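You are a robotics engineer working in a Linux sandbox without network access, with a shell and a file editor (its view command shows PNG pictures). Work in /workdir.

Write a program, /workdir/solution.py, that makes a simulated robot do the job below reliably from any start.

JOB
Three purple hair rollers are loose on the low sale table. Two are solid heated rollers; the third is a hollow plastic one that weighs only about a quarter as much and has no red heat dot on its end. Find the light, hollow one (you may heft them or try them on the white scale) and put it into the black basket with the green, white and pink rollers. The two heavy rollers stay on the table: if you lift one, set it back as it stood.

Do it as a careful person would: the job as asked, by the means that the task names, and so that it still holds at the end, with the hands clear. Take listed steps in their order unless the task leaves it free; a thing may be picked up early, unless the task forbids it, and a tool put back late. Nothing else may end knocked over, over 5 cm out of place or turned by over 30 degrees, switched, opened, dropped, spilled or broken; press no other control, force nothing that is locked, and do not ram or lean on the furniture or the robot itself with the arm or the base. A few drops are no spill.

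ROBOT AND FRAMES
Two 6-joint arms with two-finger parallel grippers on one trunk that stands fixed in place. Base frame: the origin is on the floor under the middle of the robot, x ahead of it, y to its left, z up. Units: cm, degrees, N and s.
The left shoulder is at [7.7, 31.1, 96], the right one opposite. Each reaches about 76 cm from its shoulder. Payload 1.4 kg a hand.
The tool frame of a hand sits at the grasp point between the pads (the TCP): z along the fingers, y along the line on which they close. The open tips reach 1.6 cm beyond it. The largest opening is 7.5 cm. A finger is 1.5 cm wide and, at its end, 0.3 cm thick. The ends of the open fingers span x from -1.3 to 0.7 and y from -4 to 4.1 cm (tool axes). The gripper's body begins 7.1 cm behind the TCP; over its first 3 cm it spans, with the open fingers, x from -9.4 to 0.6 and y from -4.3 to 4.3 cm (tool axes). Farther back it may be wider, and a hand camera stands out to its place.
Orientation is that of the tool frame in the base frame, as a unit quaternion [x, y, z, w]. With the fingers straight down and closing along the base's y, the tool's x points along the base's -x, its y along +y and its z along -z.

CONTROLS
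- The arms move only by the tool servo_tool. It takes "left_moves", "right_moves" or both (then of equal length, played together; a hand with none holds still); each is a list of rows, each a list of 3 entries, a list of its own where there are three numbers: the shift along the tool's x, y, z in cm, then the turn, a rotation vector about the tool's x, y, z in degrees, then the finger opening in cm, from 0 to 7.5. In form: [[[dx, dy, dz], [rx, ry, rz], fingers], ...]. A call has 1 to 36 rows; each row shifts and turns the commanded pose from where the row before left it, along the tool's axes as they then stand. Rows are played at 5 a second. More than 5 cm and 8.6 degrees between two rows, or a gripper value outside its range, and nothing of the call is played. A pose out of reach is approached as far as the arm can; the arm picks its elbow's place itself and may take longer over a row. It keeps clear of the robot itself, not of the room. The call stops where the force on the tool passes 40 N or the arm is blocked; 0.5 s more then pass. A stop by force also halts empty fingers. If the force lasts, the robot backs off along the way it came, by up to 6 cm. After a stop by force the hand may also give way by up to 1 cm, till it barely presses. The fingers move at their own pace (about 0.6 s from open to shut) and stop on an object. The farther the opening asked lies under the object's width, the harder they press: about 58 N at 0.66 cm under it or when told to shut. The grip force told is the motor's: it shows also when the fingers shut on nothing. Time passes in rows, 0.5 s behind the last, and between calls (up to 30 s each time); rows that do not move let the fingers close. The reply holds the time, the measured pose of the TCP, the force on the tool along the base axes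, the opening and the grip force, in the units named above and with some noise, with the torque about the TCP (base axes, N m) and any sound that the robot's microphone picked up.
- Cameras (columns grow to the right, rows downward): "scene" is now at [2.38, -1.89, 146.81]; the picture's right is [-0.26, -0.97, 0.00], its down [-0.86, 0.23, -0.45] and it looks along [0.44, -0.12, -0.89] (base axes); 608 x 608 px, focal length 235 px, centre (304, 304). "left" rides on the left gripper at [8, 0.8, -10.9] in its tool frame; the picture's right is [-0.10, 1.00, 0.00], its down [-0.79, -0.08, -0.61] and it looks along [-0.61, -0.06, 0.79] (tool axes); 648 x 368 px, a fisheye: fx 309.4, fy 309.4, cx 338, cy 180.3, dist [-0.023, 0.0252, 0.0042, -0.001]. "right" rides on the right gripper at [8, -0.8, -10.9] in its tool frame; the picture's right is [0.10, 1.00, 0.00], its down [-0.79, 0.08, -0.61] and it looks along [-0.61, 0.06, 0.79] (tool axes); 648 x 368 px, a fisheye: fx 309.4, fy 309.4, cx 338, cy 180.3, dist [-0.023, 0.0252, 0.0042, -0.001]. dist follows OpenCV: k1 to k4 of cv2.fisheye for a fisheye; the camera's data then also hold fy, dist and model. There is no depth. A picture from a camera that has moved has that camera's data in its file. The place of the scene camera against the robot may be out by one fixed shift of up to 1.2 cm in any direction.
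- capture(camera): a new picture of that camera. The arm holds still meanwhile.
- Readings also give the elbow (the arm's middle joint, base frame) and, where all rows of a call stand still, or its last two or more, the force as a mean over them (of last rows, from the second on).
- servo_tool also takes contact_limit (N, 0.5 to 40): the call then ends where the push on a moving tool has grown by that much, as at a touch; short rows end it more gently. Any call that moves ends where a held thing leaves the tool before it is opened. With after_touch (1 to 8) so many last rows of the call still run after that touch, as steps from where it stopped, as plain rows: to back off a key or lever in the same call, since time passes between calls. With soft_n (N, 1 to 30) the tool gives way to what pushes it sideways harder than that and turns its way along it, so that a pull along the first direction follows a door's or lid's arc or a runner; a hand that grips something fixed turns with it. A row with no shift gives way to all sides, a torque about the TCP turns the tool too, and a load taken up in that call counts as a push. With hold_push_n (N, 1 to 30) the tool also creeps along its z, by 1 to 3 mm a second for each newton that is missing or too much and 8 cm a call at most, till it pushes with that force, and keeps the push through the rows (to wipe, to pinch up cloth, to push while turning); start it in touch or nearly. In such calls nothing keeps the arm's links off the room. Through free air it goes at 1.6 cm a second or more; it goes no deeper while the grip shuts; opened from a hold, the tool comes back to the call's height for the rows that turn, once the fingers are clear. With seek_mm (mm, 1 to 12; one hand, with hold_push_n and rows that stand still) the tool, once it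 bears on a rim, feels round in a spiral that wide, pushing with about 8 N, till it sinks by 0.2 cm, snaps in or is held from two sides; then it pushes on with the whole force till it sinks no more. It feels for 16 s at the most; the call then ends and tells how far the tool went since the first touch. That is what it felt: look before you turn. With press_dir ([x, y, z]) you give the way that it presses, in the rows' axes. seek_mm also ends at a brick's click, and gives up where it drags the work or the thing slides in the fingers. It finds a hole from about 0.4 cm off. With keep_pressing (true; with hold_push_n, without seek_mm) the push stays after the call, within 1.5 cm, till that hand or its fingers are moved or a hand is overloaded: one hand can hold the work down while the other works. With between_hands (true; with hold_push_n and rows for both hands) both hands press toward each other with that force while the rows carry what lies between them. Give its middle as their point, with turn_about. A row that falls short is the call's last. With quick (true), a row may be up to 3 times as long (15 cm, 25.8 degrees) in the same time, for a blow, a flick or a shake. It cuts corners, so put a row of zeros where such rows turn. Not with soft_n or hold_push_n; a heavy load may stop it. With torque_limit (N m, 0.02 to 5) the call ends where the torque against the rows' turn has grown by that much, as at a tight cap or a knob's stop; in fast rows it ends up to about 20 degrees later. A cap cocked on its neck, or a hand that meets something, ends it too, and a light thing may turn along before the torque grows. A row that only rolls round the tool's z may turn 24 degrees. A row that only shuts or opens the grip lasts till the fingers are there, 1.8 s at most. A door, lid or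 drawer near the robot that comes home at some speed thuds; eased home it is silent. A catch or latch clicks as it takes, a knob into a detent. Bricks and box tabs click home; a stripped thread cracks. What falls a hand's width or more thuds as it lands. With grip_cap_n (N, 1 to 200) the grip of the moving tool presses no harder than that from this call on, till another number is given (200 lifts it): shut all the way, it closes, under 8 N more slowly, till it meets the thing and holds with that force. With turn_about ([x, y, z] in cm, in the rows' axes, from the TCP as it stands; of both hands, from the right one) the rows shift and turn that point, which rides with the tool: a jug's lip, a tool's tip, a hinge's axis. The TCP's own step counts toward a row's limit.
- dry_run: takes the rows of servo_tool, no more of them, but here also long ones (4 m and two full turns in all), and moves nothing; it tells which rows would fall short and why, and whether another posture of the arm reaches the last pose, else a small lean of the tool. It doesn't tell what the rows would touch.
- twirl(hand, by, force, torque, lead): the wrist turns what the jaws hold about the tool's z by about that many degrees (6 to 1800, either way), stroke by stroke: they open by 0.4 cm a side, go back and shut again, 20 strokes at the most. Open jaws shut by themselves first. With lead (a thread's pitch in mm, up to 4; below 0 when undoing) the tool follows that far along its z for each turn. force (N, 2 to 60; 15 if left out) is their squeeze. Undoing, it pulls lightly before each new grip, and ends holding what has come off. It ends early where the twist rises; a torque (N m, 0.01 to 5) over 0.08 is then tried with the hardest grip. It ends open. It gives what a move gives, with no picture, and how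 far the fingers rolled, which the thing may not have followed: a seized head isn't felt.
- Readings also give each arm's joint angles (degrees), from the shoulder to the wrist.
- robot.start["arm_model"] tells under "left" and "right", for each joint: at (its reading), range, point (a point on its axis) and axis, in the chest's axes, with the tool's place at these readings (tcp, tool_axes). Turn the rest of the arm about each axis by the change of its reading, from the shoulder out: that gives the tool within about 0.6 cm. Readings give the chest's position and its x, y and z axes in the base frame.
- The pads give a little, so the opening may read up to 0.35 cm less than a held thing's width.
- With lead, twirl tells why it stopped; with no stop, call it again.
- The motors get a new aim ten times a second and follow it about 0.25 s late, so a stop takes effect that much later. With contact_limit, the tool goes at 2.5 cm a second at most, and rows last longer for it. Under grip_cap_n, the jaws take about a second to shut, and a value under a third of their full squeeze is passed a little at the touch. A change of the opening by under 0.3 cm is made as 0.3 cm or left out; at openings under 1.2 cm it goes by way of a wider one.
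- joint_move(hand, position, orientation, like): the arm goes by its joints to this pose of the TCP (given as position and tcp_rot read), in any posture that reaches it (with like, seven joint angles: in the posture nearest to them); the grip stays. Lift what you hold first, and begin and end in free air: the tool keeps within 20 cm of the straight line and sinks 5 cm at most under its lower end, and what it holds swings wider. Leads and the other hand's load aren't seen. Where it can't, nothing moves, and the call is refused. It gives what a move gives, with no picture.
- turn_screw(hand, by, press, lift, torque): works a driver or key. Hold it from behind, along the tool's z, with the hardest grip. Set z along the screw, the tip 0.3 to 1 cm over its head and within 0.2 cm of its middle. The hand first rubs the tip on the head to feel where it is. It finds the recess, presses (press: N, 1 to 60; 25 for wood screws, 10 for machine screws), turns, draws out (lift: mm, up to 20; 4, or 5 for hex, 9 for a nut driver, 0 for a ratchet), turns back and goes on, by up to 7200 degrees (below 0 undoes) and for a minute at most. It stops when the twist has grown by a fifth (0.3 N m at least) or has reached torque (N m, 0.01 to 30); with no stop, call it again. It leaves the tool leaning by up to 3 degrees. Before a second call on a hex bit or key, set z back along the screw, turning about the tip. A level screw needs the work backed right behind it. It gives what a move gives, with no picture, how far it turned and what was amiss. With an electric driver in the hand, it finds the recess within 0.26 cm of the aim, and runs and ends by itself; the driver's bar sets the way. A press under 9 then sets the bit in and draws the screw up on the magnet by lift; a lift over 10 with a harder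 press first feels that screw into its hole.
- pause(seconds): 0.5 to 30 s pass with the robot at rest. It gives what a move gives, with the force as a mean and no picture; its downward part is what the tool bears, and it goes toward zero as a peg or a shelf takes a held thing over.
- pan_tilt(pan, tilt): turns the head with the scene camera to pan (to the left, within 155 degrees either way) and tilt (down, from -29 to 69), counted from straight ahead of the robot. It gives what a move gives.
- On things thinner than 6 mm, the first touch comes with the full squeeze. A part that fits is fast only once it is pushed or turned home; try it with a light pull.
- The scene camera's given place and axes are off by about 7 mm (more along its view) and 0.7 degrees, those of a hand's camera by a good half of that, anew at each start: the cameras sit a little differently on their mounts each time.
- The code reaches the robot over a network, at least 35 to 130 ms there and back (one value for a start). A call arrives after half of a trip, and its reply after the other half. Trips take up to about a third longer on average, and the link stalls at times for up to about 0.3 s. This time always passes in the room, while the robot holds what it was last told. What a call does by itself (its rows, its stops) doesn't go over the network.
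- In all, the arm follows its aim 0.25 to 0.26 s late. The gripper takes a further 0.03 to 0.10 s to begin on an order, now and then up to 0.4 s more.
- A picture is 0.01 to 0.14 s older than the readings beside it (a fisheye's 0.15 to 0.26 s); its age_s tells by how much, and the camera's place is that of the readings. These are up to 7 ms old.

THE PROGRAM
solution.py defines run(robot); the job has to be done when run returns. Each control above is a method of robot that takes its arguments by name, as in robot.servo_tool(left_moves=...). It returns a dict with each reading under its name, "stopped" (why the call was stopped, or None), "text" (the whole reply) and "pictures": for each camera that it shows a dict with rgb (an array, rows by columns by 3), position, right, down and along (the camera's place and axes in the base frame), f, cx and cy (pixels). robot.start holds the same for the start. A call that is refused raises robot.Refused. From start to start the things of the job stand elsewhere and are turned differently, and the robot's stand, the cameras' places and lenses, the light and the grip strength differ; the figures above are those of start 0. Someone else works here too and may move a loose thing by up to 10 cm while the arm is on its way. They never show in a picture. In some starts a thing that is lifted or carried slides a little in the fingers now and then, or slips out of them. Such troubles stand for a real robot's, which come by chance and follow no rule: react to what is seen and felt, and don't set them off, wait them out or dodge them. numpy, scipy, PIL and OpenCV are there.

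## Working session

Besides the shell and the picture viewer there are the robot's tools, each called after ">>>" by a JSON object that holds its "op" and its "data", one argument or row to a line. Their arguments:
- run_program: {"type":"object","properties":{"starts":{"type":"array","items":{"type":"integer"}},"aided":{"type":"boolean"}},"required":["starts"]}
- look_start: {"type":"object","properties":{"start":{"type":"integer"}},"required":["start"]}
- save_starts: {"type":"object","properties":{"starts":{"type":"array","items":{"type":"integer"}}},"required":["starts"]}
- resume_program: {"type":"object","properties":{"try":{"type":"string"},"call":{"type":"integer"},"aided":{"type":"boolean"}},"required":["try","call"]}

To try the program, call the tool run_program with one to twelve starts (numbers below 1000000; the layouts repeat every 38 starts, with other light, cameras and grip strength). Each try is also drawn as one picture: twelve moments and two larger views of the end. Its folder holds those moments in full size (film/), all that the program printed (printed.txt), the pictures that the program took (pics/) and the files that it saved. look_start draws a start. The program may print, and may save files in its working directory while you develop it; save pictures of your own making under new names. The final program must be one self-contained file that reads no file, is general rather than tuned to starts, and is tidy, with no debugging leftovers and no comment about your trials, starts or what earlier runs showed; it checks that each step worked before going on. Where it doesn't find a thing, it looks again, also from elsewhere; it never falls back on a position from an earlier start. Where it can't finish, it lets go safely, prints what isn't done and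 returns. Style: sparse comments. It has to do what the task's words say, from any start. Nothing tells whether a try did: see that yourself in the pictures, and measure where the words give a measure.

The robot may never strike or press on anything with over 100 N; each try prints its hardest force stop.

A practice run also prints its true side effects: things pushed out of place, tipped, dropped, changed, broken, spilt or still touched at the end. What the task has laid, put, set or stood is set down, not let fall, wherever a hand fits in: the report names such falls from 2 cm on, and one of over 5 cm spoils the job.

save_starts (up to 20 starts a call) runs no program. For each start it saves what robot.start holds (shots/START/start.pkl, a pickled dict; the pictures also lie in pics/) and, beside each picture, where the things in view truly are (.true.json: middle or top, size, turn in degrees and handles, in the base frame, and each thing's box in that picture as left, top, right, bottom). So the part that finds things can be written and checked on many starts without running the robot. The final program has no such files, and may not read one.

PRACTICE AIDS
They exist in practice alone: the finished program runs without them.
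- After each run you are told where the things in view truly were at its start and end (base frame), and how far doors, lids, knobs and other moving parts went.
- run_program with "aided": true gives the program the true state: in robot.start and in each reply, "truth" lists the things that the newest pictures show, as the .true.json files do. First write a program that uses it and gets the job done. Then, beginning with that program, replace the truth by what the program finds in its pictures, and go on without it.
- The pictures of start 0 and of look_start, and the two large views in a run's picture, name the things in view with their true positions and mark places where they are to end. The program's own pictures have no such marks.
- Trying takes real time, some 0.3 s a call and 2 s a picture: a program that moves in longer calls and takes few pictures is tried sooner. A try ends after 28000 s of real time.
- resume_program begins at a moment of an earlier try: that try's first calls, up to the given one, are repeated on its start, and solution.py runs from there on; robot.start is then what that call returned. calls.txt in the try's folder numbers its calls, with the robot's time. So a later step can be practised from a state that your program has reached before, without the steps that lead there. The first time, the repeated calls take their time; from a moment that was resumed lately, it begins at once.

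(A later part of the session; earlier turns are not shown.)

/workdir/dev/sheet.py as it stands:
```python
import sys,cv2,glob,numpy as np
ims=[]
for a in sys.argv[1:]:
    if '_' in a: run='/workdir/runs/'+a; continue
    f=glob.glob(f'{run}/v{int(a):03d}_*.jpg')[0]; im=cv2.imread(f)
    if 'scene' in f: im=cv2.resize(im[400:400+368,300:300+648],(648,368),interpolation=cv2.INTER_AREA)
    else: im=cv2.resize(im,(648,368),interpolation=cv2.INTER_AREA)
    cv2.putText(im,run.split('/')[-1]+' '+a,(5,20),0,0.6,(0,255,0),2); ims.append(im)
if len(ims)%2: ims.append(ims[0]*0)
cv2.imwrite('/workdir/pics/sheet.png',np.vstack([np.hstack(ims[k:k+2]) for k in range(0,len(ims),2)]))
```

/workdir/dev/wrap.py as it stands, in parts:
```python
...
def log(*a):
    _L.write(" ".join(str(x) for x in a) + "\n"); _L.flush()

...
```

View /workdir/runs/008_start0/film.png

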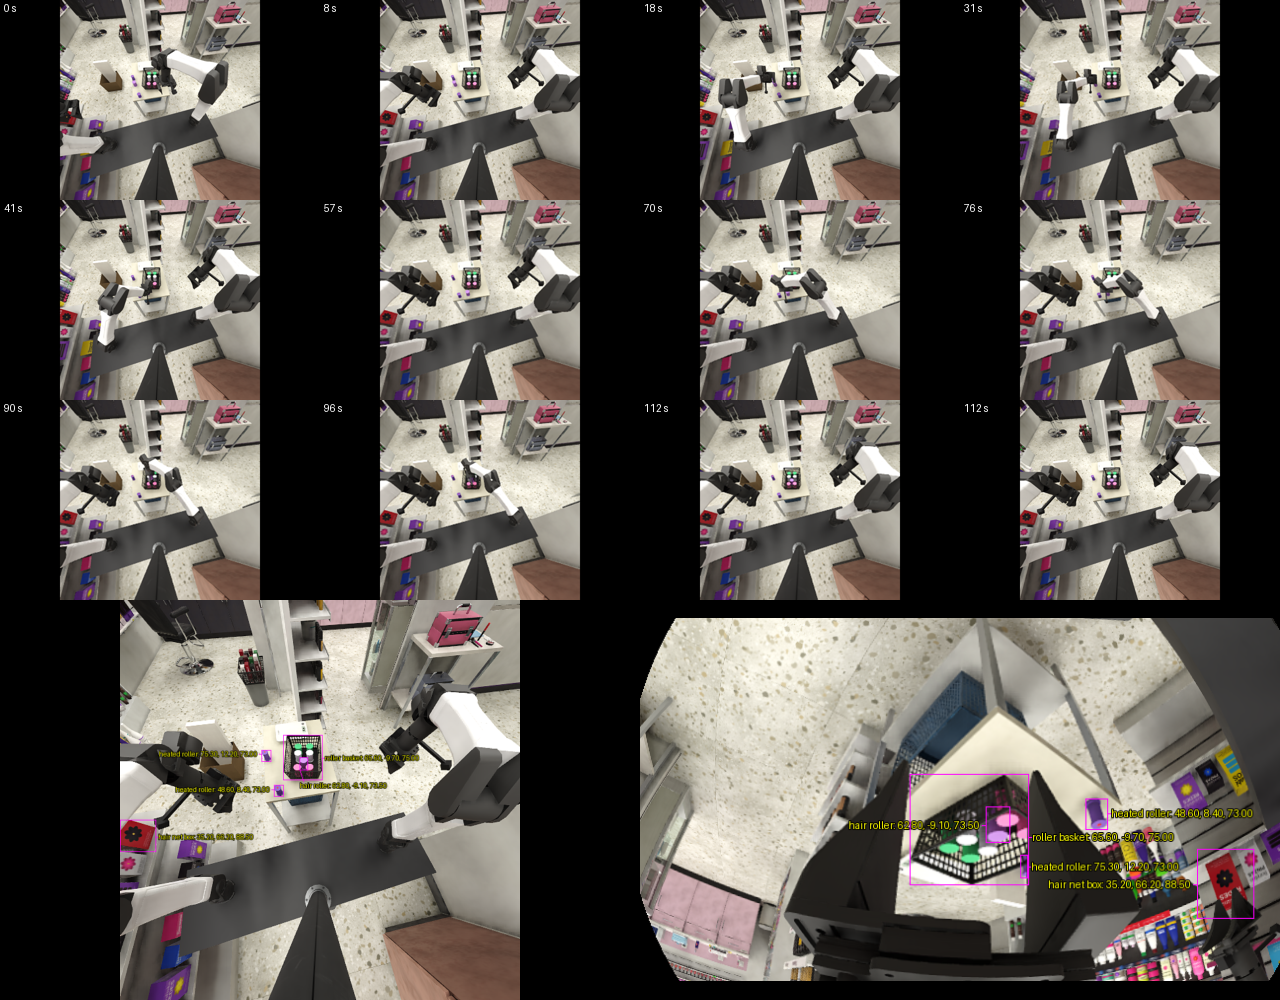

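>>> {"op": "run_program", "data": {
  "starts": [2,4,9,17,23,1,6,8],
  "aided": true
}}

```text
start 2: the program ran to its end; ended at 125 s after 65 calls; force stops 0; side effects: none; picture: runs/009_start2/film.png
truly, at the start (base frame, cm): hair roller middle [69.3, 8.1, 73.2], turned 105.0 degrees; roller basket middle [68.0, -10.5, 75.0], turned 93.0 degrees; heated roller middle [64.0, 15.9, 73.0], turned -159.0 degrees; heated roller middle [81.5, 13.9, 73.0], turned -172.0 degrees; hair roller middle [64.6, -13.4, 73.5], turned 93.0 degrees; hair roller middle [65.0, -18.7, 73.5], turned 93.0 degrees; hair roller middle [64.0, -2.8, 73.5], turned 93.0 degrees
truly, at the end (base frame, cm): hair roller middle [68.2, -7.8, 73.5], turned 144.0 degrees; roller basket middle [68.0, -10.5, 75.0], turned 93.0 degrees; heated roller middle [64.0, 15.9, 73.0], turned -159.0 degrees; heated roller middle [81.5, 13.9, 73.0], turned -172.0 degrees; hair net box middle [33.9, 66.3, 88.5], turned 0.0 degrees; hair clip box middle [23.0, 65.9, 86.7], turned 3.0 degrees; hair net box middle [35.0, 66.4, 118.0], turned 3.0 degrees; hair clip box middle [24.1, 65.6, 121.5], turned 4.0 degrees
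Done: the hollow roller is in the basket.
calls 65 pictures 33 t 125.0

start 4: the program ran to its end; ended at 242 s after 172 calls; force stops 0; side effects: hair roller was let fall 4 cm into its place; picture: runs/009_start4/film.png
truly, at the start (base frame, cm): hair roller middle [68.6, -1.3, 73.2], turned -66.0 degrees; roller basket middle [69.7, -20.3, 75.0], turned -12.0 degrees; heated roller middle [49.7, -6.4, 73.0], turned -73.0 degrees; heated roller middle [86.5, 4.2, 73.0], turned -117.0 degrees; hair clip box middle [27.7, 62.4, 86.7], turned -6.0 degrees; hair net box middle [38.5, 61.3, 88.5], turned -8.0 degrees; perm rod box middle [15.7, 63.5, 85.0], turned -3.0 degrees; hair net box middle [39.6, 61.2, 118.0], turned -5.0 degrees; hair bead box middle [2.4, 64.8, 88.5], turned -8.0 degrees; hair roller middle [61.1, -22.0, 73.5], turned -12.0 degrees; hair roller middle [62.6, -15.2, 73.5], turned -12.0 degrees; hair roller middle [66.3, -23.1, 73.5], turned -12.0 degrees; hair roller middle [67.8, -16.3, 73.5], turned -12.0 degrees
truly, at the end (base frame, cm): hair roller middle [60.2, -24.5, 78.8], turned -30.0 degrees; roller basket middle [69.2, -22.0, 75.0], turned -8.0 degrees; heated roller middle [49.7, -6.4, 73.0], turned -73.0 degrees; heated roller middle [86.5, 4.2, 73.0], turned -117.0 degrees; hair net box middle [38.5, 61.3, 88.5], turned -8.0 degrees; hair clip box middle [27.7, 62.4, 86.7], turned -6.0 degrees; hair roller middle [60.3, -25.5, 73.5], turned 0.0 degrees; hair roller middle [60.2, -21.2, 73.5], turned -3.0 degrees
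truly, parts that move: dye scale tare button slides from 0 (shut) to 2 (open) mm: -0 at the start, -0 to -0 on the way, -0 at the end
Trying again: the hand does not get to its aim
Trying again: the hand does not get to its aim
Trying again: the hand does not get to its aim
Trying again: the hand does not get to its aim
Trying again: the hand is too far from its aim
Trying again: the hand is too far from its aim
Done: the hollow roller is in the basket.
calls 172 pictures 89 t 241.8

start 9: the program ran to its end; ended at 270 s after 182 calls; force stops 0; side effects: roller on the floor; picture: runs/009_start9/film.png
truly, at the start (base frame, cm): hair roller middle [73.9, 16.0, 73.2], turned 179.0 degrees; roller basket middle [59.1, -6.5, 75.0], turned -3.0 degrees; heated roller middle [72.9, 10.1, 73.0], turned -81.0 degrees; heated roller middle [80.3, 12.8, 73.0], turned -71.0 degrees; hair roller middle [50.9, -9.6, 73.5], turned -3.0 degrees; hair roller middle [51.2, -2.6, 73.5], turned -3.0 degrees; hair roller middle [56.2, -9.9, 73.5], turned -3.0 degrees; hair roller middle [56.5, -2.9, 73.5], turned -3.0 degrees; hair roller middle [66.8, -10.4, 73.5], turned -3.0 degrees
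truly, at the end (base frame, cm): hair roller middle [41.7, 43.0, 2.1], turned -177.0 degrees; roller basket middle [59.4, -3.4, 75.0], turned 4.0 degrees; heated roller middle [72.9, 10.1, 73.0], turned -81.0 degrees; heated roller middle [80.3, 12.8, 73.0], turned -71.0 degrees; hair net box middle [32.8, 69.9, 88.5], turned -3.0 degrees; hair clip box middle [23.0, 69.6, 121.5], turned 2.0 degrees; hair clip box middle [21.9, 69.9, 86.7], turned 0.0 degrees; hair roller middle [51.7, -7.5, 73.5], turned 4.0 degrees; perm rod box middle [10.8, 70.1, 119.7], turned 2.0 degrees; perm rod box middle [9.9, 70.0, 85.0], turned 2.0 degrees; hair roller middle [57.0, -7.2, 73.5], turned 4.0 degrees
truly, parts that move: dye scale tare button slides from 0 (shut) to 2 (open) mm: -0 at the start, -0 to -0 on the way, -0 at the end
Trying again: the hand does not get to its aim
Trying again: the hand does not get to its aim
Trying again: not where it was: heated1
Trying again: the hand is too far from its aim
Trying again: the hand does not get to its aim
Trying again: not where it was: basket
Trying again: the roller slipped out of the fingers
Trying again: not where it was: basket, heated1
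Trying again: not where it was: basket, heated1
Trying again: not where it was: basket
Trying again: not where it was: basket, heated1
Trying again: not where it was: basket, heated1
Not done: the hollow roller is still not in the basket
calls 182 pictures 106 t 269.7

start 17: the program ran to its end; ended at 119 s after 79 calls; force stops 0; side effects: roller is still touched; picture: runs/009_start17/film.png
truly, at the start (base frame, cm): hair roller middle [68.9, -3.0, 73.2], turned -41.0 degrees; roller basket middle [65.0, -18.0, 75.0], turned -6.0 degrees; heated roller middle [54.4, 3.7, 73.0], turned -117.0 degrees; heated roller middle [79.6, -2.9, 73.0], turned 118.0 degrees; hair clip box middle [28.7, 62.6, 86.7], turned -5.0 degrees; hair net box middle [39.5, 61.5, 88.5], turned -8.0 degrees; perm rod box middle [16.7, 63.8, 85.0], turned -3.0 degrees; hair net box middle [40.6, 61.4, 118.0], turned -5.0 degrees; hair bead box middle [3.4, 65.1, 88.5], turned -8.0 degrees; hair roller middle [56.7, -20.6, 73.5], turned -6.0 degrees; hair roller middle [57.4, -13.6, 73.5], turned -6.0 degrees; hair roller middle [61.9, -21.2, 73.5], turned -6.0 degrees; hair roller middle [62.7, -14.2, 73.5], turned -6.0 degrees
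truly, at the end (base frame, cm): hair roller middle [45.3, -4.9, 85.4], turned -45.0 degrees; roller basket middle [65.0, -18.0, 75.0], turned -6.0 degrees; heated roller middle [54.4, 3.7, 73.0], turned -117.0 degrees; heated roller middle [79.6, -2.9, 73.0], turned 118.0 degrees; hair roller middle [57.4, -13.6, 73.5], turned -6.0 degrees; hair roller middle [56.7, -20.6, 73.5], turned -6.0 degrees; hair roller middle [62.7, -14.2, 73.5], turned -6.0 degrees; hair roller middle [61.9, -21.2, 73.5], turned -6.0 degrees; hair roller middle [73.2, -15.3, 73.5], turned -6.0 degrees; hair roller middle [72.5, -22.3, 73.5], turned -6.0 degrees
truly, parts that move: dye scale tare button slides from 0 (shut) to 2 (open) mm: -0 at the start, -0 to -0 on the way, -0 at the end
Trying again: the hand does not get to its aim
Trying again: cannot make out how the roller sits in the fingers
Trying again: there is no way to set the roller down as it is held
Trying again: there is no way to set the roller down as it is held
Trying again: there is no way to set the roller down as it is held
Trying again: there is no way to set the roller down as it is held
Trying again: there is no way to set the roller down as it is held
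Trying again: there is no way to set the roller down as it is held
Trying again: there is no way to set the roller down as it is held
Trying again: there is no way to set the roller down as it is held
Trying again: there is no way to set the roller down as it is held
Trying again: there is no way to set the roller down as it is held
While standing down: there is no way to set the roller down as it is held
Not done: the hollow roller is still not in the basket
calls 79 pictures 52 t 112.4

start 23: the program ran to its end; ended at 208 s after 96 calls; force stops 0; side effects: none; picture: runs/009_start23/film.png
truly, at the start (base frame, cm): hair roller middle [75.1, 6.3, 73.2], turned 41.0 degrees; roller basket middle [70.3, -18.2, 75.0], turned -6.0 degrees; heated roller middle [63.1, -3.2, 73.0], turned 42.0 degrees; heated roller middle [89.4, 4.8, 73.0], turned 104.0 degrees; hair roller middle [62.7, -13.9, 73.5], turned -6.0 degrees; hair roller middle [62.0, -20.9, 73.5], turned -6.0 degrees
truly, at the end (base frame, cm): hair roller middle [73.4, -19.6, 72.4], turned 111.0 degrees; roller basket middle [70.3, -18.2, 75.0], turned -6.0 degrees; heated roller middle [63.1, -3.2, 73.0], turned 42.0 degrees; heated roller middle [89.4, 4.8, 73.0], turned 104.0 degrees; hair net box middle [38.9, 61.7, 88.5], turned -8.0 degrees; hair clip box middle [28.0, 62.8, 86.7], turned -5.0 degrees; hair net box middle [40.0, 61.6, 118.0], turned -5.0 degrees; hair clip box middle [29.1, 62.3, 121.5], turned -4.0 degrees; perm rod box middle [16.0, 63.9, 85.0], turned -3.0 degrees; perm rod box middle [17.0, 63.9, 119.7], turned -4.0 degrees; hair roller middle [62.0, -20.9, 73.5], turned -6.0 degrees
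Trying again: cannot make out how the roller sits in the fingers
Trying again: not where it was: hollow
Done: the hollow roller is in the basket.
calls 96 pictures 47 t 208.1

start 1: the program ran to its end; ended at 127 s after 67 calls; force stops 0; side effects: none; picture: runs/009_start1/film.png
truly, at the start (base frame, cm): hair roller middle [70.9, 17.9, 73.2], turned 110.0 degrees; roller basket middle [69.4, -6.2, 75.0], turned -103.0 degrees; heated roller middle [63.3, 20.6, 73.0], turned 3.0 degrees; heated roller middle [80.5, 20.7, 73.0], turned -125.0 degrees; hair roller middle [64.2, -13.1, 73.5], turned -103.0 degrees; hair roller middle [66.6, -2.8, 73.5], turned -103.0 degrees
truly, at the end (base frame, cm): hair roller middle [69.2, -8.7, 73.5], turned 85.0 degrees; roller basket middle [69.4, -6.2, 75.0], turned -103.0 degrees; heated roller middle [63.3, 20.6, 73.0], turned 3.0 degrees; heated roller middle [80.5, 20.7, 73.0], turned -125.0 degrees; hair net box middle [20.4, 66.8, 88.5], turned 4.0 degrees; hair net box middle [21.5, 66.9, 118.0], turned 8.0 degrees
Done: the hollow roller is in the basket.
calls 67 pictures 33 t 126.7

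start 6: the program ran to its end; ended at 382 s after 186 calls; force stops 0; side effects: roller was dropped, not set down; hair roller was let fall 5 cm into its place; picture: runs/009_start6/film.png
truly, at the start (base frame, cm): hair roller middle [74.1, 11.9, 73.2], turned -56.0 degrees; roller basket middle [65.8, -12.6, 75.0], turned 54.0 degrees; heated roller middle [62.7, 10.0, 73.0], turned -50.0 degrees; heated roller middle [88.6, 6.9, 73.0], turned -179.0 degrees; hair roller middle [58.2, -16.9, 73.5], turned 54.0 degrees; hair roller middle [61.4, -12.7, 73.5], turned 54.0 degrees; hair roller middle [63.9, -21.1, 73.5], turned 54.0 degrees
truly, at the end (base frame, cm): hair roller middle [58.4, 6.4, 72.1], turned 20.0 degrees; roller basket middle [65.8, -12.6, 75.0], turned 53.0 degrees; heated roller middle [62.7, 10.0, 73.0], turned -50.0 degrees; heated roller middle [88.6, 6.9, 73.0], turned -179.0 degrees
Trying again: something is in the hand's way
Trying again: something is in the hand's way
Trying again: something is in the hand's way
Trying again: something is in the hand's way
Trying again: something is in the hand's way
Trying again: the roller slipped out of the fingers
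Trying again: not where it was: hollow
Trying again: not where it was: hollow
Trying again: not where it was: hollow
Trying again: not where it was: hollow
Trying again: not where it was: hollow
Trying again: not where it was: hollow
Not done: the hollow roller is still not in the basket
calls 186 pictures 92 t 381.6

start 8: the program ran to its end; ended at 189 s after 111 calls; force stops 0; side effects: none; picture: runs/009_start8/film.png
truly, at the start (base frame, cm): hair roller middle [67.7, 2.1, 73.2], turned 116.0 degrees; roller basket middle [68.3, -17.9, 75.0], turned 74.0 degrees; heated roller middle [56.5, 3.8, 73.0], turned 84.0 degrees; heated roller middle [79.4, 1.8, 73.0], turned -48.0 degrees; hair clip box middle [30.8, 62.8, 86.7], turned -5.0 degrees; hair net box middle [41.6, 61.7, 88.5], turned -8.0 degrees; perm rod box middle [18.8, 63.9, 85.0], turned -3.0 degrees; hair bead box middle [5.5, 65.1, 88.5], turned -8.0 degrees; hair roller middle [62.7, -24.6, 73.5], turned 74.0 degrees; hair roller middle [64.2, -19.5, 73.5], turned 74.0 degrees
truly, at the end (base frame, cm): hair roller middle [68.6, -15.1, 73.5], turned 112.0 degrees; roller basket middle [68.4, -17.9, 75.0], turned 74.0 degrees; heated roller middle [56.5, 3.8, 73.0], turned 84.0 degrees; heated roller middle [79.4, 1.8, 73.0], turned -48.0 degrees; hair net box middle [41.6, 61.7, 88.5], turned -8.0 degrees; hair clip box middle [30.8, 62.8, 86.7], turned -5.0 degrees; hair roller middle [62.8, -24.6, 73.5], turned 74.0 degrees
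Trying again: not where it was: hollow
Trying again: the hand does not get to its aim
Trying again: the hand does not get to its aim
Done: the hollow roller is in the basket.
calls 111 pictures 57 t 189.2
```

```bash
cd /workdir; cat > dev/lg.sh <<'E'
#!/bin/bash
# lg.sh run from to
f=$(ls -d /workdir/runs/$1*/log.txt | head -1)
awk -v a=${2:-0} -v b=${3:-9999} '{ if (match($0,/^#[0-9]+/)) n=substr($0,2,RLENGTH-1)+0; if (n>=a && n<=b) print }' $f | sed -E 's/ +/ /g; s/\[ /[/g; s/ \]/]/g; s/ lost  ?(grip|hollow)/ \1/; s/ [0-9.]+s err/ err/; s/gf [0-9.]+ //' | awk '/^ (miss|fit|presence)/{printf "%s |", $0; next} {printf "\n%s", $0}' | cut -c1-${W:-230}
E
chmod +x dev/lg.sh; dev/lg.sh 009_start4 0 110
```

```text
> survey
#1 t=4.4 left 18 rows -> [30.84, 22.14, 99.73] op 7.5 F [0.7, 0.5, 1.6]  miss [0.05 -0.03 -0.27] 0.4 gap 18.09 |
#2 t=7.7 right 14 rows -> [28.86, -42.29, 99.71] op 7.5 F [-2.5, 1.8, -2.6]  miss [-0.04 0.03 -0.29] 1.0 gap 18.03 |
< dot_contrast 0.0s -0.003
< dot_contrast 0.0s 0.103
< dot_contrast 0.0s 0.252
#3 see scene err [0.06 -0.15 -0.42 -0.03 -0.04 0.05] hollow [69.03 -1.9 73.2] off [0.43 -0.6 0.] tilt 0 basket off [0.39 -0.49 -0.05]
#4 see left err [-0.1 -0.04 -0.18 -1.3 -0.71 0.02] hollow [69.04 -1.77 73.2] off [0.44 -0.47 0.] tilt 0 basket off [0.38 -0.38 -0.03]
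#5 see right err [-0.14 0.06 0.03 -2.28 0.29 -3.85] hollow [68.89 -2.02 73.2] off [0.29 -0.72 0.] tilt 0 basket off [0.19 -0.68 -0.37]
< plan 6.1s right cost 2.86 grip [2.38 0. 1.27 62. 0.] heading -8 op 5.800000000000001
> pick
#6 t=17.7 right 2 rows -> [28.92, -42.26, 99.77] op 5.71 F [-1.1, 0.9, -0.4] 
< route 0.0s [63.12 -1.2 82.5]
#7 t=24.9 right 33 rows -> [63.12, -1.57, 82.54] op 5.71 F [-5.8, -4.8, 1.9]  miss [0.1 -0.33 0.15] 0.7 gap 3.01 |
#8 see scene err [0.05 -0.06 -0.69 -0.06 0.07 0.22] hollow [68.86 -2.01 73.2] off [0.26 -0.71 0.] tilt 0 basket off [0.2 -0.64 -0.33]
#9 see right err [0.4 -1.32 1.4 0.4 2.53 -7.08] hollow [68.61 -1.61 73.2] off [0.01 -0.31 0.] tilt 0 basket off [0.14 -0.32 0.12] fit hollow 26/29 |
#10 t=27.8 right 9 rows -> [64.9, 0.53, 80.57] op 5.71 F [-5.7, -6.0, 2.1]  miss [0.09 0.09 0.06] 0.3 gap 2.34 |
#11 see right err [0.39 -1.41 1.51 0.37 2.45 -7.09] hollow [68.59 -1.61 73.2] off [-0.01 -0.31 0.] tilt 0 basket off [0.17 -0.31 0.14] fit hollow 30/30 |
#12 t=30.2 right 8 rows -> [66.74, 0.08, 78.35] op 5.71 F [-6.8, -4.9, 2.4]  miss [0.01 -0.06 0.09] 0.3 gap 2.04 |
#13 see right err [0.49 -1.22 1.36 0.49 2.45 -7.04] hollow [68.59 -1.69 73.2] off [-0.01 -0.39 0.] tilt 0 basket off [0.15 -0.37 0.07] fit hollow 36/38 |
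#14 t=32.3 right 6 rows -> [67.84, -0.33, 76.85] op 5.71 F [-8.4, -4.8, 2.5]  miss [-0.03 0.04 -0.2] 0.3 gap 2.04 |
#15 see right err [0.6 -1.51 1.42 0.34 2.59 -7.09] hollow [68.59 -1.58 73.2] off [-0.01 -0.28 0.] tilt 0 basket off [0.15 -0.31 0.14] fit hollow 24/33 |
#16 t=35.2 right 9 rows -> [66.17, 0.2, 79.26] op 5.71 F [7.3, 3.5, -2.4]  miss [0.13 -0.18 -0.16] 0.4 gap 1.90 |
#17 see right err [0.56 -1.49 1.49 0.37 2.57 -7.15] hollow [68.52 -1.59 73.2] off [-0.08 -0.29 0.] tilt 0 basket off [0.16 -0.31 0.14] fit hollow 31/33 |
#18 t=37.2 right 6 rows -> [66.94, 0.3, 78.28] op 5.71 F [-7.0, -3.5, 1.5]  miss [-0.07 0.15 0.17] 0.3 gap 2.15 |
#19 see right err [0.52 -1.23 1.37 0.35 2.55 -7.03] hollow [68.57 -1.68 73.2] off [-0.03 -0.38 0.] tilt 0 basket off [0.17 -0.34 0.1] fit hollow 35/37 |
#20 t=39.4 right 6 rows -> [67.84, -0.27, 77.15] op 5.71 F [-7.8, -4.7, 2.2]  miss [-0.02 0.09 0.05] 0.4 gap 2.01 |
#21 see right err [0.58 -1.44 1.42 0.25 2.62 -7.09] hollow [68.6 -1.61 73.2] off [0. -0.31 0.] tilt 0 basket off [0.18 -0.32 0.13] fit hollow 26/35 |
#22 t=41.7 right 2 rows -> [67.9, -0.39, 77.06] op 4.3 F [-3.8, -3.0, 0.9] 
#23 t=43.9 right 8 rows -> [67.78, -0.58, 79.37] op 4.3 F [7.1, 4.5, -2.8]  miss [-0.1 -0.21 -0.46] 0.6 gap 2.24 |
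> put right fit grip 26/28 | fit grip 26/27 |
< measure_grip 0.0s True [2.2 0.11 1.22 62.56 0.18]
< place 1.3s [2.13 -0.3 51.06 0.22 -1.77] cost 1.15
< route 0.1s [68.47 -2.11 83.] [68.47 -2.11 88.] [71.99 -21.41 88.] [71.99 -21.41 85.1]
#25 t=53.0 right 35 rows -> [70.32, -21.08, 87.11] op 4.3 F [-5.8, 0.4, 1.6]  miss [0.06 0.31 0.81] 1.0 gap 2.58 |
#26 see scene err [0.18 -0.13 -0.96 -0.16 -0.14 -0.04] grip [2.2 0.11 1.22 62.56 0.18] hollow [72.13 -20.86 83.4] off [1.03 -0.16 -0.5] tilt 7 basket off [0.18 -0.28 0.31] fit grip 24/27 | fit grip 25/27 |
< measure_grip 0.0s True [2.23 0.1 1.19 62.78 0.22]
#27 see right err [0.39 -0.76 1.74 -0.37 2.47 -6.25] grip [2.23 0.1 1.19 62.78 0.22] hollow [71.82 -20.15 83.52] off [0.72 0.55 -0.38] tilt 7 basket off [0.45 -0.28 0.19]
< place 0.4s [2.62 -0.3 50.01 0. 0.] cost 1.55
#28 t=56.3 right 8 rows -> [71.23, -22.18, 84.04] op 4.3 F [-5.2, 0.6, 0.7]  miss [0.02 -0.02 -0.37] 0.5 gap 1.86 | fit grip 3/5 |
#29 see right err [0.13 -0.74 1.11 -2.67 3.26 -3.62] grip [2.23 0.1 1.19 62.78 0.22] hollow [72.31 -21.61 80.93] off [0.41 -0.01 0.13] tilt 7 basket off [0.45 -0.28 0.19]
#30 t=59.1 right 10 rows -> [71.43, -21.84, 79.79] op 4.3 F [-4.9, -0.7, 2.7]  miss [-0.07 -0.13 -0.32] 0.3 gap 1.57 | fit grip 0/0 |
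#31 see right err [-0.07 -1.2 1.53 -2.04 0.85 -3.] grip [2.23 0.1 1.19 62.78 0.22] hollow [73.35 -21.39 76.71] off [1.05 0.41 0.11] tilt 4 basket off [0.45 -0.28 0.19]
#32 t=61.3 right 7 rows -> [70.86, -21.73, 78.14] op 4.3 F [-8.1, -0.2, 2.0]  miss [-0.02 -0. 0.25] 0.3 gap 0.81 | fit grip 0/0 |
#33 see right err [0.39 -2.37 3.88 -3.35 -2.05 -2.89] grip [2.23 0.1 1.19 62.78 0.22] hollow [74.83 -20.63 73.5] off [3.23 1.17 -1.4] tilt 1 basket off [0.45 -0.28 0.19]
#34 t=63.7 right 7 rows -> [68.8, -22.1, 77.98] op 4.3 F [1.5, 0.1, -2.1]  miss [-0. 0.07 -0.34] 0.1 gap -0.04 | fit grip 0/0 |
#35 see right err [0.5 -2.91 5.57 -3.07 -3.95 -1.64] grip [2.23 0.1 1.19 62.78 0.22] hollow [74.03 -20.61 72.23] off [-4.07 -2.01 -1.27] tilt 0 basket off [0.45 -0.28 0.19]
#36 t=66.5 right 10 rows -> [67.33, -22.83, 81.26] op 4.3 F [3.4, 1.0, -2.6]  miss [-0.15 -0.01 -0.26] 0.6 gap 1.03 | fit grip 0/0 |
#37 see right err [0.28 -2.2 2.84 -4.82 -4.98 0.12] grip [2.23 0.1 1.19 62.78 0.22] hollow [70.4 -22.43 77.04] off [2.6 0.27 -0.86] tilt 4 basket off [0.45 -0.28 0.19]
#38 t=69.1 right 9 rows -> [69.64, -21.62, 79.05] op 4.3 F [-7.7, 0.0, 2.0]  miss [0.16 -0.06 0.51] 0.6 gap 0.81 | fit grip 0/0 |
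#39 see right err [-0.73 -1.98 2.31 -4.96 -2.61 -2.04] grip [2.23 0.1 1.19 62.78 0.22] hollow [72.69 -21.34 76.04] off [2.39 0.66 0.24] tilt 7 basket off [0.45 -0.28 0.19]
#40 t=71.6 right 8 rows -> [69.8, -21.74, 76.89] op 4.3 F [-0.4, -0.6, 2.4]  miss [0.19 0.01 0.38] 0.6 gap 0.41 | fit grip 0/0 |
#41 see right err [0.45 -1.43 4.45 -2.97 -1.21 -4.95] grip [2.23 0.1 1.19 62.78 0.22] hollow [73.48 -20.3 71.8] off [3.08 1.4 -1.9] tilt 5 basket off [0.45 -0.28 0.19]
#42 t=74.4 right 10 rows -> [68.87, -23.18, 80.01] op 4.3 F [6.9, 0.8, -2.1]  miss [-0.3 0.06 -0.79] 0.7 gap 0.80 | fit grip 0/0 |
#43 see right err [0.07 -1.68 6.79 0.63 -3.18 -5.25] grip [2.23 0.1 1.19 62.78 0.22] hollow [74.2 -19.86 74.14] off [-4. -1.26 0.64] tilt 0 basket off [0.45 -0.28 0.19]
#44 t=76.6 right 7 rows -> [68.2, -24.98, 81.59] op 4.3 F [0.8, 0.3, 0.7]  miss [0.5 -0.05 1.16] 1.1 gap 1.06 | fit grip 0/0 |
#45 see right err [0.7 -2.64 7.88 -1.65 -1.19 -6.65] grip [2.23 0.1 1.19 62.78 0.22] hollow [74.25 -21.63 74.42] off [-2.45 3.77 0.92] tilt 0 basket off [0.45 -0.28 0.19]
#46 t=78.8 right 7 rows -> [66.26, -24.59, 79.98] op 4.3 F [4.1, -0.5, -1.0]  miss [-0.32 0.11 -0.75] 1.0 gap -0.22 | fit grip 0/0 |
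#47 see right err [0.49 -3.76 9.53 -2.88 0.57 -9.06] grip [2.23 0.1 1.19 62.78 0.22] hollow [74.11 -21.02 72.02] off [-4.09 -2.42 -1.48] tilt 0 basket off [0.45 -0.28 0.19]
PRINT Trying again: the hand does not get to its aim
> back_off
#48 t=83.3 right 18 rows -> [65.65, -25.17, 90.49] op 4.3 F [-0.7, 0.7, -2.0]  miss [-0.31 -0.18 -0.47] 0.9 gap 2.44 |
> survey presence basket [0.71 0.5 0.21] |
#49 see scene err [0.14 -0.37 -1.05 -0.21 -0.17 0.] grip [2.23 0.1 1.19 62.78 0.22] hollow [73.93 -20.97 83.32] off [7.63 3.53 -3.88] tilt 6 basket off [0.46 -0.24 0.37]
> put right fit grip 24/27 | fit grip 24/27 |
< measure_grip 0.0s True [2.25 0.1 1.17 63.19 0.34]
< place 0.9s [2.2 -0.42 51.52 0. -3.69] cost 1.24
#51 t=86.7 right 7 rows -> [64.61, -25.01, 88.96] op 4.3 F [9.5, -1.4, -2.3]  miss [0.43 0.01 0.57] 1.0 gap 2.19 | fit grip 16/18 | presence basket [0.5 0.29 0.21] |
#52 see right err [-0.18 -2.45 7.91 -3.53 0.22 -7.26] grip [2.25 0.1 1.17 63.19 0.34] hollow [71.11 -21.19 82.94] off [5.91 3.61 -2.76] tilt 4 basket off [0.48 0.09 0.68]
#53 t=90.1 right 13 rows -> [65.73, -24.39, 83.5] op 4.3 F [-4.8, -0.2, 1.3]  miss [-0.19 0.05 0.01] 0.2 gap 1.88 | fit grip 0/0 |
#54 see right err [0.61 -1.65 8.35 -1. -3.73 -5.23] grip [2.25 0.1 1.17 63.19 0.34] hollow [71.6 -20.17 76.3] off [3.8 -3.87 2.8] tilt 0 basket off [0.48 0.09 0.68]
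#55 t=92.5 right 8 rows -> [67.03, -25.19, 82.52] op 4.3 F [-8.0, 1.0, 0.9]  miss [-0.01 -0.15 -0.1] 0.3 gap 1.10 | fit grip 0/0 |
#56 see right err [0.97 -1.54 6.97 -2.92 -3.36 -4.55] grip [2.25 0.1 1.17 63.19 0.34] hollow [71.24 -22.11 75.21] off [3.84 3.09 -4.19] tilt 7 basket off [0.48 0.09 0.68]
#57 t=94.7 right 7 rows -> [67.68, -23.75, 80.79] op 4.3 F [-4.4, -0.4, 1.8]  miss [-0.18 0.15 -0.15] 0.4 gap 0.40 | fit grip 0/0 |
#58 see right err [0.74 -2.04 7.92 -3.51 -3.71 -3.77] grip [2.25 0.1 1.17 63.19 0.34] hollow [73.01 -20.52 73.13] off [-5.19 -1.92 -0.37] tilt 0 basket off [0.48 0.09 0.68]
#59 t=97.1 right 8 rows -> [67.05, -24.2, 83.23] op 4.3 F [6.2, -1.2, -2.3]  miss [0.36 0.01 -0.06] 0.5 gap 1.24 | fit grip 0/0 |
#60 see right err [0.19 -3.68 8.59 -2.29 -2.83 -3.48] grip [2.25 0.1 1.17 63.19 0.34] hollow [74.43 -21.54 75.83] off [-2.27 3.86 2.33] tilt 0 basket off [0.48 0.09 0.68]
#61 t=99.3 right 7 rows -> [64.95, -23.94, 82.11] op 4.3 F [7.1, -0.2, -1.7]  miss [-0.06 -0.14 0.09] 0.6 gap 1.00 | fit grip 0/0 |
#62 see right err [-0.2 -3.21 8.79 0.05 -1.08 -1.8] grip [2.25 0.1 1.17 63.19 0.34] hollow [72.06 -20.62 74.85] off [4.26 -4.32 1.35] tilt 0 basket off [0.48 0.09 0.68]
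#63 t=101.6 right 7 rows -> [64.99, -24.76, 80.72] op 4.3 F [-6.3, 2.1, 2.0]  miss [-0.23 0.21 0.07] 0.4 gap 0.39 | fit grip 0/0 |
#64 see right err [-0.35 -3.75 9.93 0.92 -1.29 -0.77] grip [2.25 0.1 1.17 63.19 0.34] hollow [73.09 -20.33 73.23] off [-5.11 -1.73 -0.27] tilt 0 basket off [0.48 0.09 0.68]
#65 t=104.0 right 8 rows -> [64.2, -25.63, 82.82] op 4.3 F [4.0, 0.5, -2.6]  miss [-0. -0.03 -0.46] 0.7 gap 1.22 | fit grip 0/0 |
#66 see right err [-0.54 -2.5 10.23 1.47 0.21 0.38] grip [2.25 0.1 1.17 63.19 0.34] hollow [71.42 -20.02 75.41] off [3.62 -3.72 1.91] tilt 0 basket off [0.48 0.09 0.68]
#67 t=106.1 right 6 rows -> [65.03, -26.74, 82.13] op 4.3 F [-6.4, 1.9, 1.5]  miss [0.16 0.07 0.54] 0.7 gap 0.99 | fit grip 0/0 |
#68 see right err [-0.55 -3.01 10.76 -0.29 -2.21 1.24] grip [2.25 0.1 1.17 63.19 0.34] hollow [73.16 -20.76 74.82] off [-5.04 -2.16 1.32] tilt 0 basket off [0.48 0.09 0.68]
#69 t=108.3 right 7 rows -> [64.27, -26.37, 81.57] op 4.3 F [6.2, -1.0, -1.3]  miss [0. 0.27 0.22] 1.2 gap 0.38 | fit grip 0/0 |
#70 see right err [-0.24 -4.4 10.42 -1.67 -3.32 2.43] grip [2.25 0.1 1.17 63.19 0.34] hollow [73.06 -21.87 73.79] off [-3.44 3.83 0.29] tilt 0 basket off [0.68 0.49 0.68]
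PRINT Trying again: the hand does not get to its aim
> back_off
#71 t=112.1 right 15 rows -> [63.98, -26.8, 90.25] op 4.3 F [0.2, 1.1, -2.7]  miss [0. -0.25 -0.62] 1.3 gap 3.43 |
> survey presence basket [0.79 0.55 0.24] |
#72 see scene err [0.04 -0.4 -1.22 -0.3 -0.27 -0.23] grip [2.25 0.1 1.17 63.19 0.34] hollow [73.15 -22.01 83.17] off [8.45 4.39 -3.93] tilt 3 basket off [0.42 0.23 0.85]
> put right fit grip 23/27 | fit grip 22/27 |
< measure_grip 0.0s True [2.27 0.09 1.08 62.91 0.13]
< place 1.5s [2.16 -0.43 52.95 0. -3.57] cost 1.28
#74 t=116.2 right 8 rows -> [63.05, -25.62, 88.56] op 4.3 F [3.7, -0.8, -1.4]  miss [0.15 0.03 0.52] 0.8 gap 2.23 | fit grip 13/17 | presence basket [0.43 0.19 0.24] |
#75 see right err [-0.97 -5.08 10.73 -1.03 -3.27 2.5] grip [2.27 0.09 1.08 62.92 0.13] hollow [73.18 -21. 81.96] off [-4.82 -2.1 8.46] tilt 0 basket off [0.37 0.06 0.83]
#76 t=119.3 right 11 rows -> [61.84, -25.79, 83.88] op 4.3 F [-5.5, 1.0, 1.6]  miss [-0.33 0.11 -0.44] 0.5 gap 1.72 | fit grip 0/0 |
#77 see right err [-0.74 -4.07 12.19 6.56 -6.71 4.75] grip [2.27 0.09 1.08 62.92 0.13] hollow [71.66 -19.75 75.65] off [4.06 -3.05 2.15] tilt 0 basket off [0.37 0.06 0.83]
#78 t=122.3 right 11 rows -> [63.72, -28.01, 84.39] op 4.3 F [-7.0, 3.0, -0.1]  miss [0.11 0.4 0.46] 0.5 gap 0.82 | fit grip 0/0 |
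#79 see right err [-0.56 -3.93 12.24 6.87 -7.58 3.78] grip [2.27 0.09 1.08 62.92 0.13] hollow [71.94 -21.03 75.09] off [4.64 -3.43 1.59] tilt 0 basket off [0.47 0.96 -2.17]
#80 t=124.1 right 5 rows -> [63.95, -28.11, 83.37] op 4.3 F [-8.1, 1.6, 0.0]  miss [0.11 0.12 0.18] 0.7 gap 0.43 | fit grip 0/0 |
#81 see right err [-0.15 -4.55 10.38 6.19 -6.64 4.28] grip [2.27 0.09 1.08 62.92 0.13] hollow [71.7 -23.19 74.62] off [-4.8 3.41 1.12] tilt 0 basket off [0.67 1.36 -3.17]
#82 t=126.3 right 7 rows -> [64.68, -26.94, 83.06] op 4.3 F [8.5, -2.0, 1.6]  miss [0.84 -0.7 0.93] 1.7 gap 0.32 | fit grip 0/0 |
#83 see right err [-0.1 -4.02 10.26 4.52 -4.6 4.51] grip [2.27 0.09 1.08 62.92 0.13] hollow [72.2 -22.1 74.58] off [-5.4 -2.4 1.08] tilt 0 basket off [0.67 1.36 -3.17]
#84 t=128.4 right 6 rows -> [64.73, -26.44, 82.92] op 4.3 F [6.4, -1.1, 1.0]  miss [0.66 0.09 1.32] 2.0 gap 0.91 | fit grip 0/0 |
#85 see right err [-0.19 -3.29 10.01 7.06 -4.37 5.88] grip [2.27 0.09 1.08 62.92 0.13] hollow [71.93 -21.15 75.12] off [4.83 -3.05 1.62] tilt 0 basket off [0.67 1.36 -3.17]
PRINT Trying again: the hand does not get to its aim
> back_off
#86 t=132.0 right 14 rows -> [63.75, -26.6, 88.69] op 4.3 F [-0.7, 0.4, -2.2]  miss [-1.06 0.05 -2.81] 4.7 gap 1.88 |
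> survey presence basket [0.71 0.36 0.36] |
#87 see scene err [0.06 -0.52 -1.35 -0.35 -0.21 -0.19] grip [2.27 0.09 1.08 62.92 0.13] hollow [70.72 -20.99 80.94] off [3.62 -2.89 7.44] tilt 0 basket off [0.31 0.4 -1.85]
> put right fit grip 23/27 | fit grip 23/27 |
< measure_grip 0.0s True [2.24 0.09 1.12 62.33 0.16]
< place 1.4s [2.01 -0.4 54.56 0.27 -1.91] cost 1.16
#89 t=136.1 right 8 rows -> [64.7, -28.64, 88.64] op 4.3 F [-11.7, 3.9, -1.2]  miss [0.07 -0.07 0.29] 0.7 gap 2.30 | fit grip 13/16 |
#90 see right err [0.04 -3.7 10.7 7.83 -4.28 3.81] grip [2.24 0.09 1.12 62.33 0.16] hollow [72.39 -22.03 80.95] off [-5.21 -2.33 7.45] tilt 0 basket off [0.31 0.4 -1.85]
#91 t=138.6 right 9 rows -> [64.35, -28.61, 85.68] op 4.3 F [-8.7, 2.5, 0.6]  miss [0.09 0.15 0.13] 0.3 gap 1.92 | fit grip 0/0 |
#92 see right err [1.52 -3.26 10.83 5.66 -3.72 3.77] grip [2.24 0.09 1.12 62.33 0.16] hollow [70.82 -22.53 76.14] off [3.72 -4.43 2.64] tilt 0 basket off [0.31 0.4 -1.85]
#93 t=140.6 right 6 rows -> [64.79, -28.14, 84.63] op 4.3 F [7.1, -2.6, -1.1]  miss [0.08 -0.09 0.03] 0.5 gap 1.17 | fit grip 0/0 |
#94 see right err [0.66 -2.91 10.53 4.54 -3.47 4.01] grip [2.24 0.09 1.12 62.33 0.16] hollow [71.29 -22.04 75.96] off [4.19 -3.94 2.46] tilt 0 basket off [0.31 0.4 -1.85]
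#95 t=142.8 right 7 rows -> [64.72, -28.03, 82.61] op 4.3 F [2.1, -0.5, -0.4]  miss [-0.06 0.07 -0.03] 0.4 gap 0.57 | fit grip 0/0 |
#96 see right err [1.27 -3.03 10.93 4.6 -1.69 3.33] grip [2.24 0.09 1.12 62.33 0.16] hollow [71.46 -22.43 73.1] off [4.36 -4.33 -0.4] tilt 0 basket off [0.31 0.4 -1.85]
#97 t=145.2 right 8 rows -> [64.46, -28.44, 84.68] op 4.3 F [5.2, -1.4, -2.3]  miss [-0.08 -0.08 -0.48] 0.5 gap 1.33 | fit grip 0/0 |
#98 see right err [0.77 -3.04 10.25 2.37 -1.67 0.54] grip [2.24 0.09 1.12 62.33 0.16] hollow [71.25 -22.72 76.33] off [4.15 -4.62 2.83] tilt 0 basket off [0.31 0.4 -1.85]
#99 t=147.2 right 6 rows -> [64.48, -27.64, 83.46] op 4.3 F [7.8, -2.3, -0.9]  miss [0.03 0.09 0.36] 0.5 gap 1.08 | fit grip 0/0 |
#100 see right err [1.41 -2.77 10.81 5.84 0.64 1.46] grip [2.24 0.09 1.12 62.33 0.16] hollow [71.32 -22.04 74.26] off [4.22 -3.94 0.76] tilt 0 basket off [0.31 0.4 -1.85]
#101 t=149.5 right 7 rows -> [65.06, -28.66, 82.87] op 4.3 F [-3.9, 1.5, 0.2]  miss [0.08 -0.05 -0.02] 0.2 gap 0.65 | fit grip 0/0 |
#102 see right err [2.8 -3.33 10.6 3.86 -1.12 1.33] grip [2.24 0.09 1.12 62.33 0.16] hollow [71.56 -23.32 72.69] off [-4.94 3.28 -0.81] tilt 0 basket off [0.31 0.4 -1.85]
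#103 t=152.1 right 9 rows -> [64.73, -27.42, 86.09] op 4.3 F [4.2, -0.9, -0.9]  miss [0. -0.07 -0.11] 0.3 gap 1.49 | fit grip 0/0 |
#104 see right err [1.85 -2.57 10.88 4.62 -2.53 2.24] grip [2.24 0.09 1.12 62.33 0.16] hollow [71.2 -21.3 76.63] off [4.1 -3.2 3.13] tilt 0 basket off [0.31 0.4 -1.85]
#105 t=154.1 right 6 rows -> [65.1, -28.17, 84.64] op 4.3 F [-6.4, 2.2, 0.4]  miss [-0.15 0. 0.08] 0.2 gap 1.05 | fit grip 0/0 |
#106 see right err [1.25 -2.95 9.43 1.45 -2.36 0.91] grip [2.24 0.09 1.12 62.33 0.16] hollow [71.15 -23.32 76.08] off [-5.35 3.28 2.58] tilt 0 basket off [0.31 0.4 -1.85]
#107 t=156.5 right 8 rows -> [65.06, -26.72, 82.41] op 4.3 F [6.2, -1.7, -2.6]  miss [0.03 0.01 0.02] 0.2 gap 0.64 | fit grip 0/0 |
#108 see right err [1.57 -3.77 10.15 2.95 -1.15 3.09] grip [2.24 0.09 1.12 62.33 0.16] hollow [72.32 -22.44 73.21] off [-4.18 4.16 -0.29] tilt 0 basket off [0.31 0.4 -1.85]
PRINT Trying again: the hand does not get to its aim
> back_off
#109 t=160.5 right 16 rows -> [64.78, -27.2, 92.17] op 4.3 F [6.6, -1.8, -0.2]  miss [0.11 0.01 -0.01] 0.2 gap 3.20 |
> survey presence basket [0.79 0.52 0.26] |
#110 see scene err [0.08 -0.61 -1.45 -0.41 -0.21 -0.17] grip [2.24 0.09 1.12 62.33 0.16] hollow [72.58 -22.23 83.8] off [7.08 4.47 -5.3] tilt 2 basket off [0.4 0.08 -1.17]
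> put right fit grip 26/27 | fit grip 25/27 |
< measure_grip 0.0s True [2.23 0.09 1.13 62.95 -0.05]
< place 1.5s [2.23 -0.3 54.98 0.38 0.] cost 1.28
```

```bash
cd /workdir; python dev/sheet.py 009_start4 15 27 29 31 33 35
```

```text
(no output)
```

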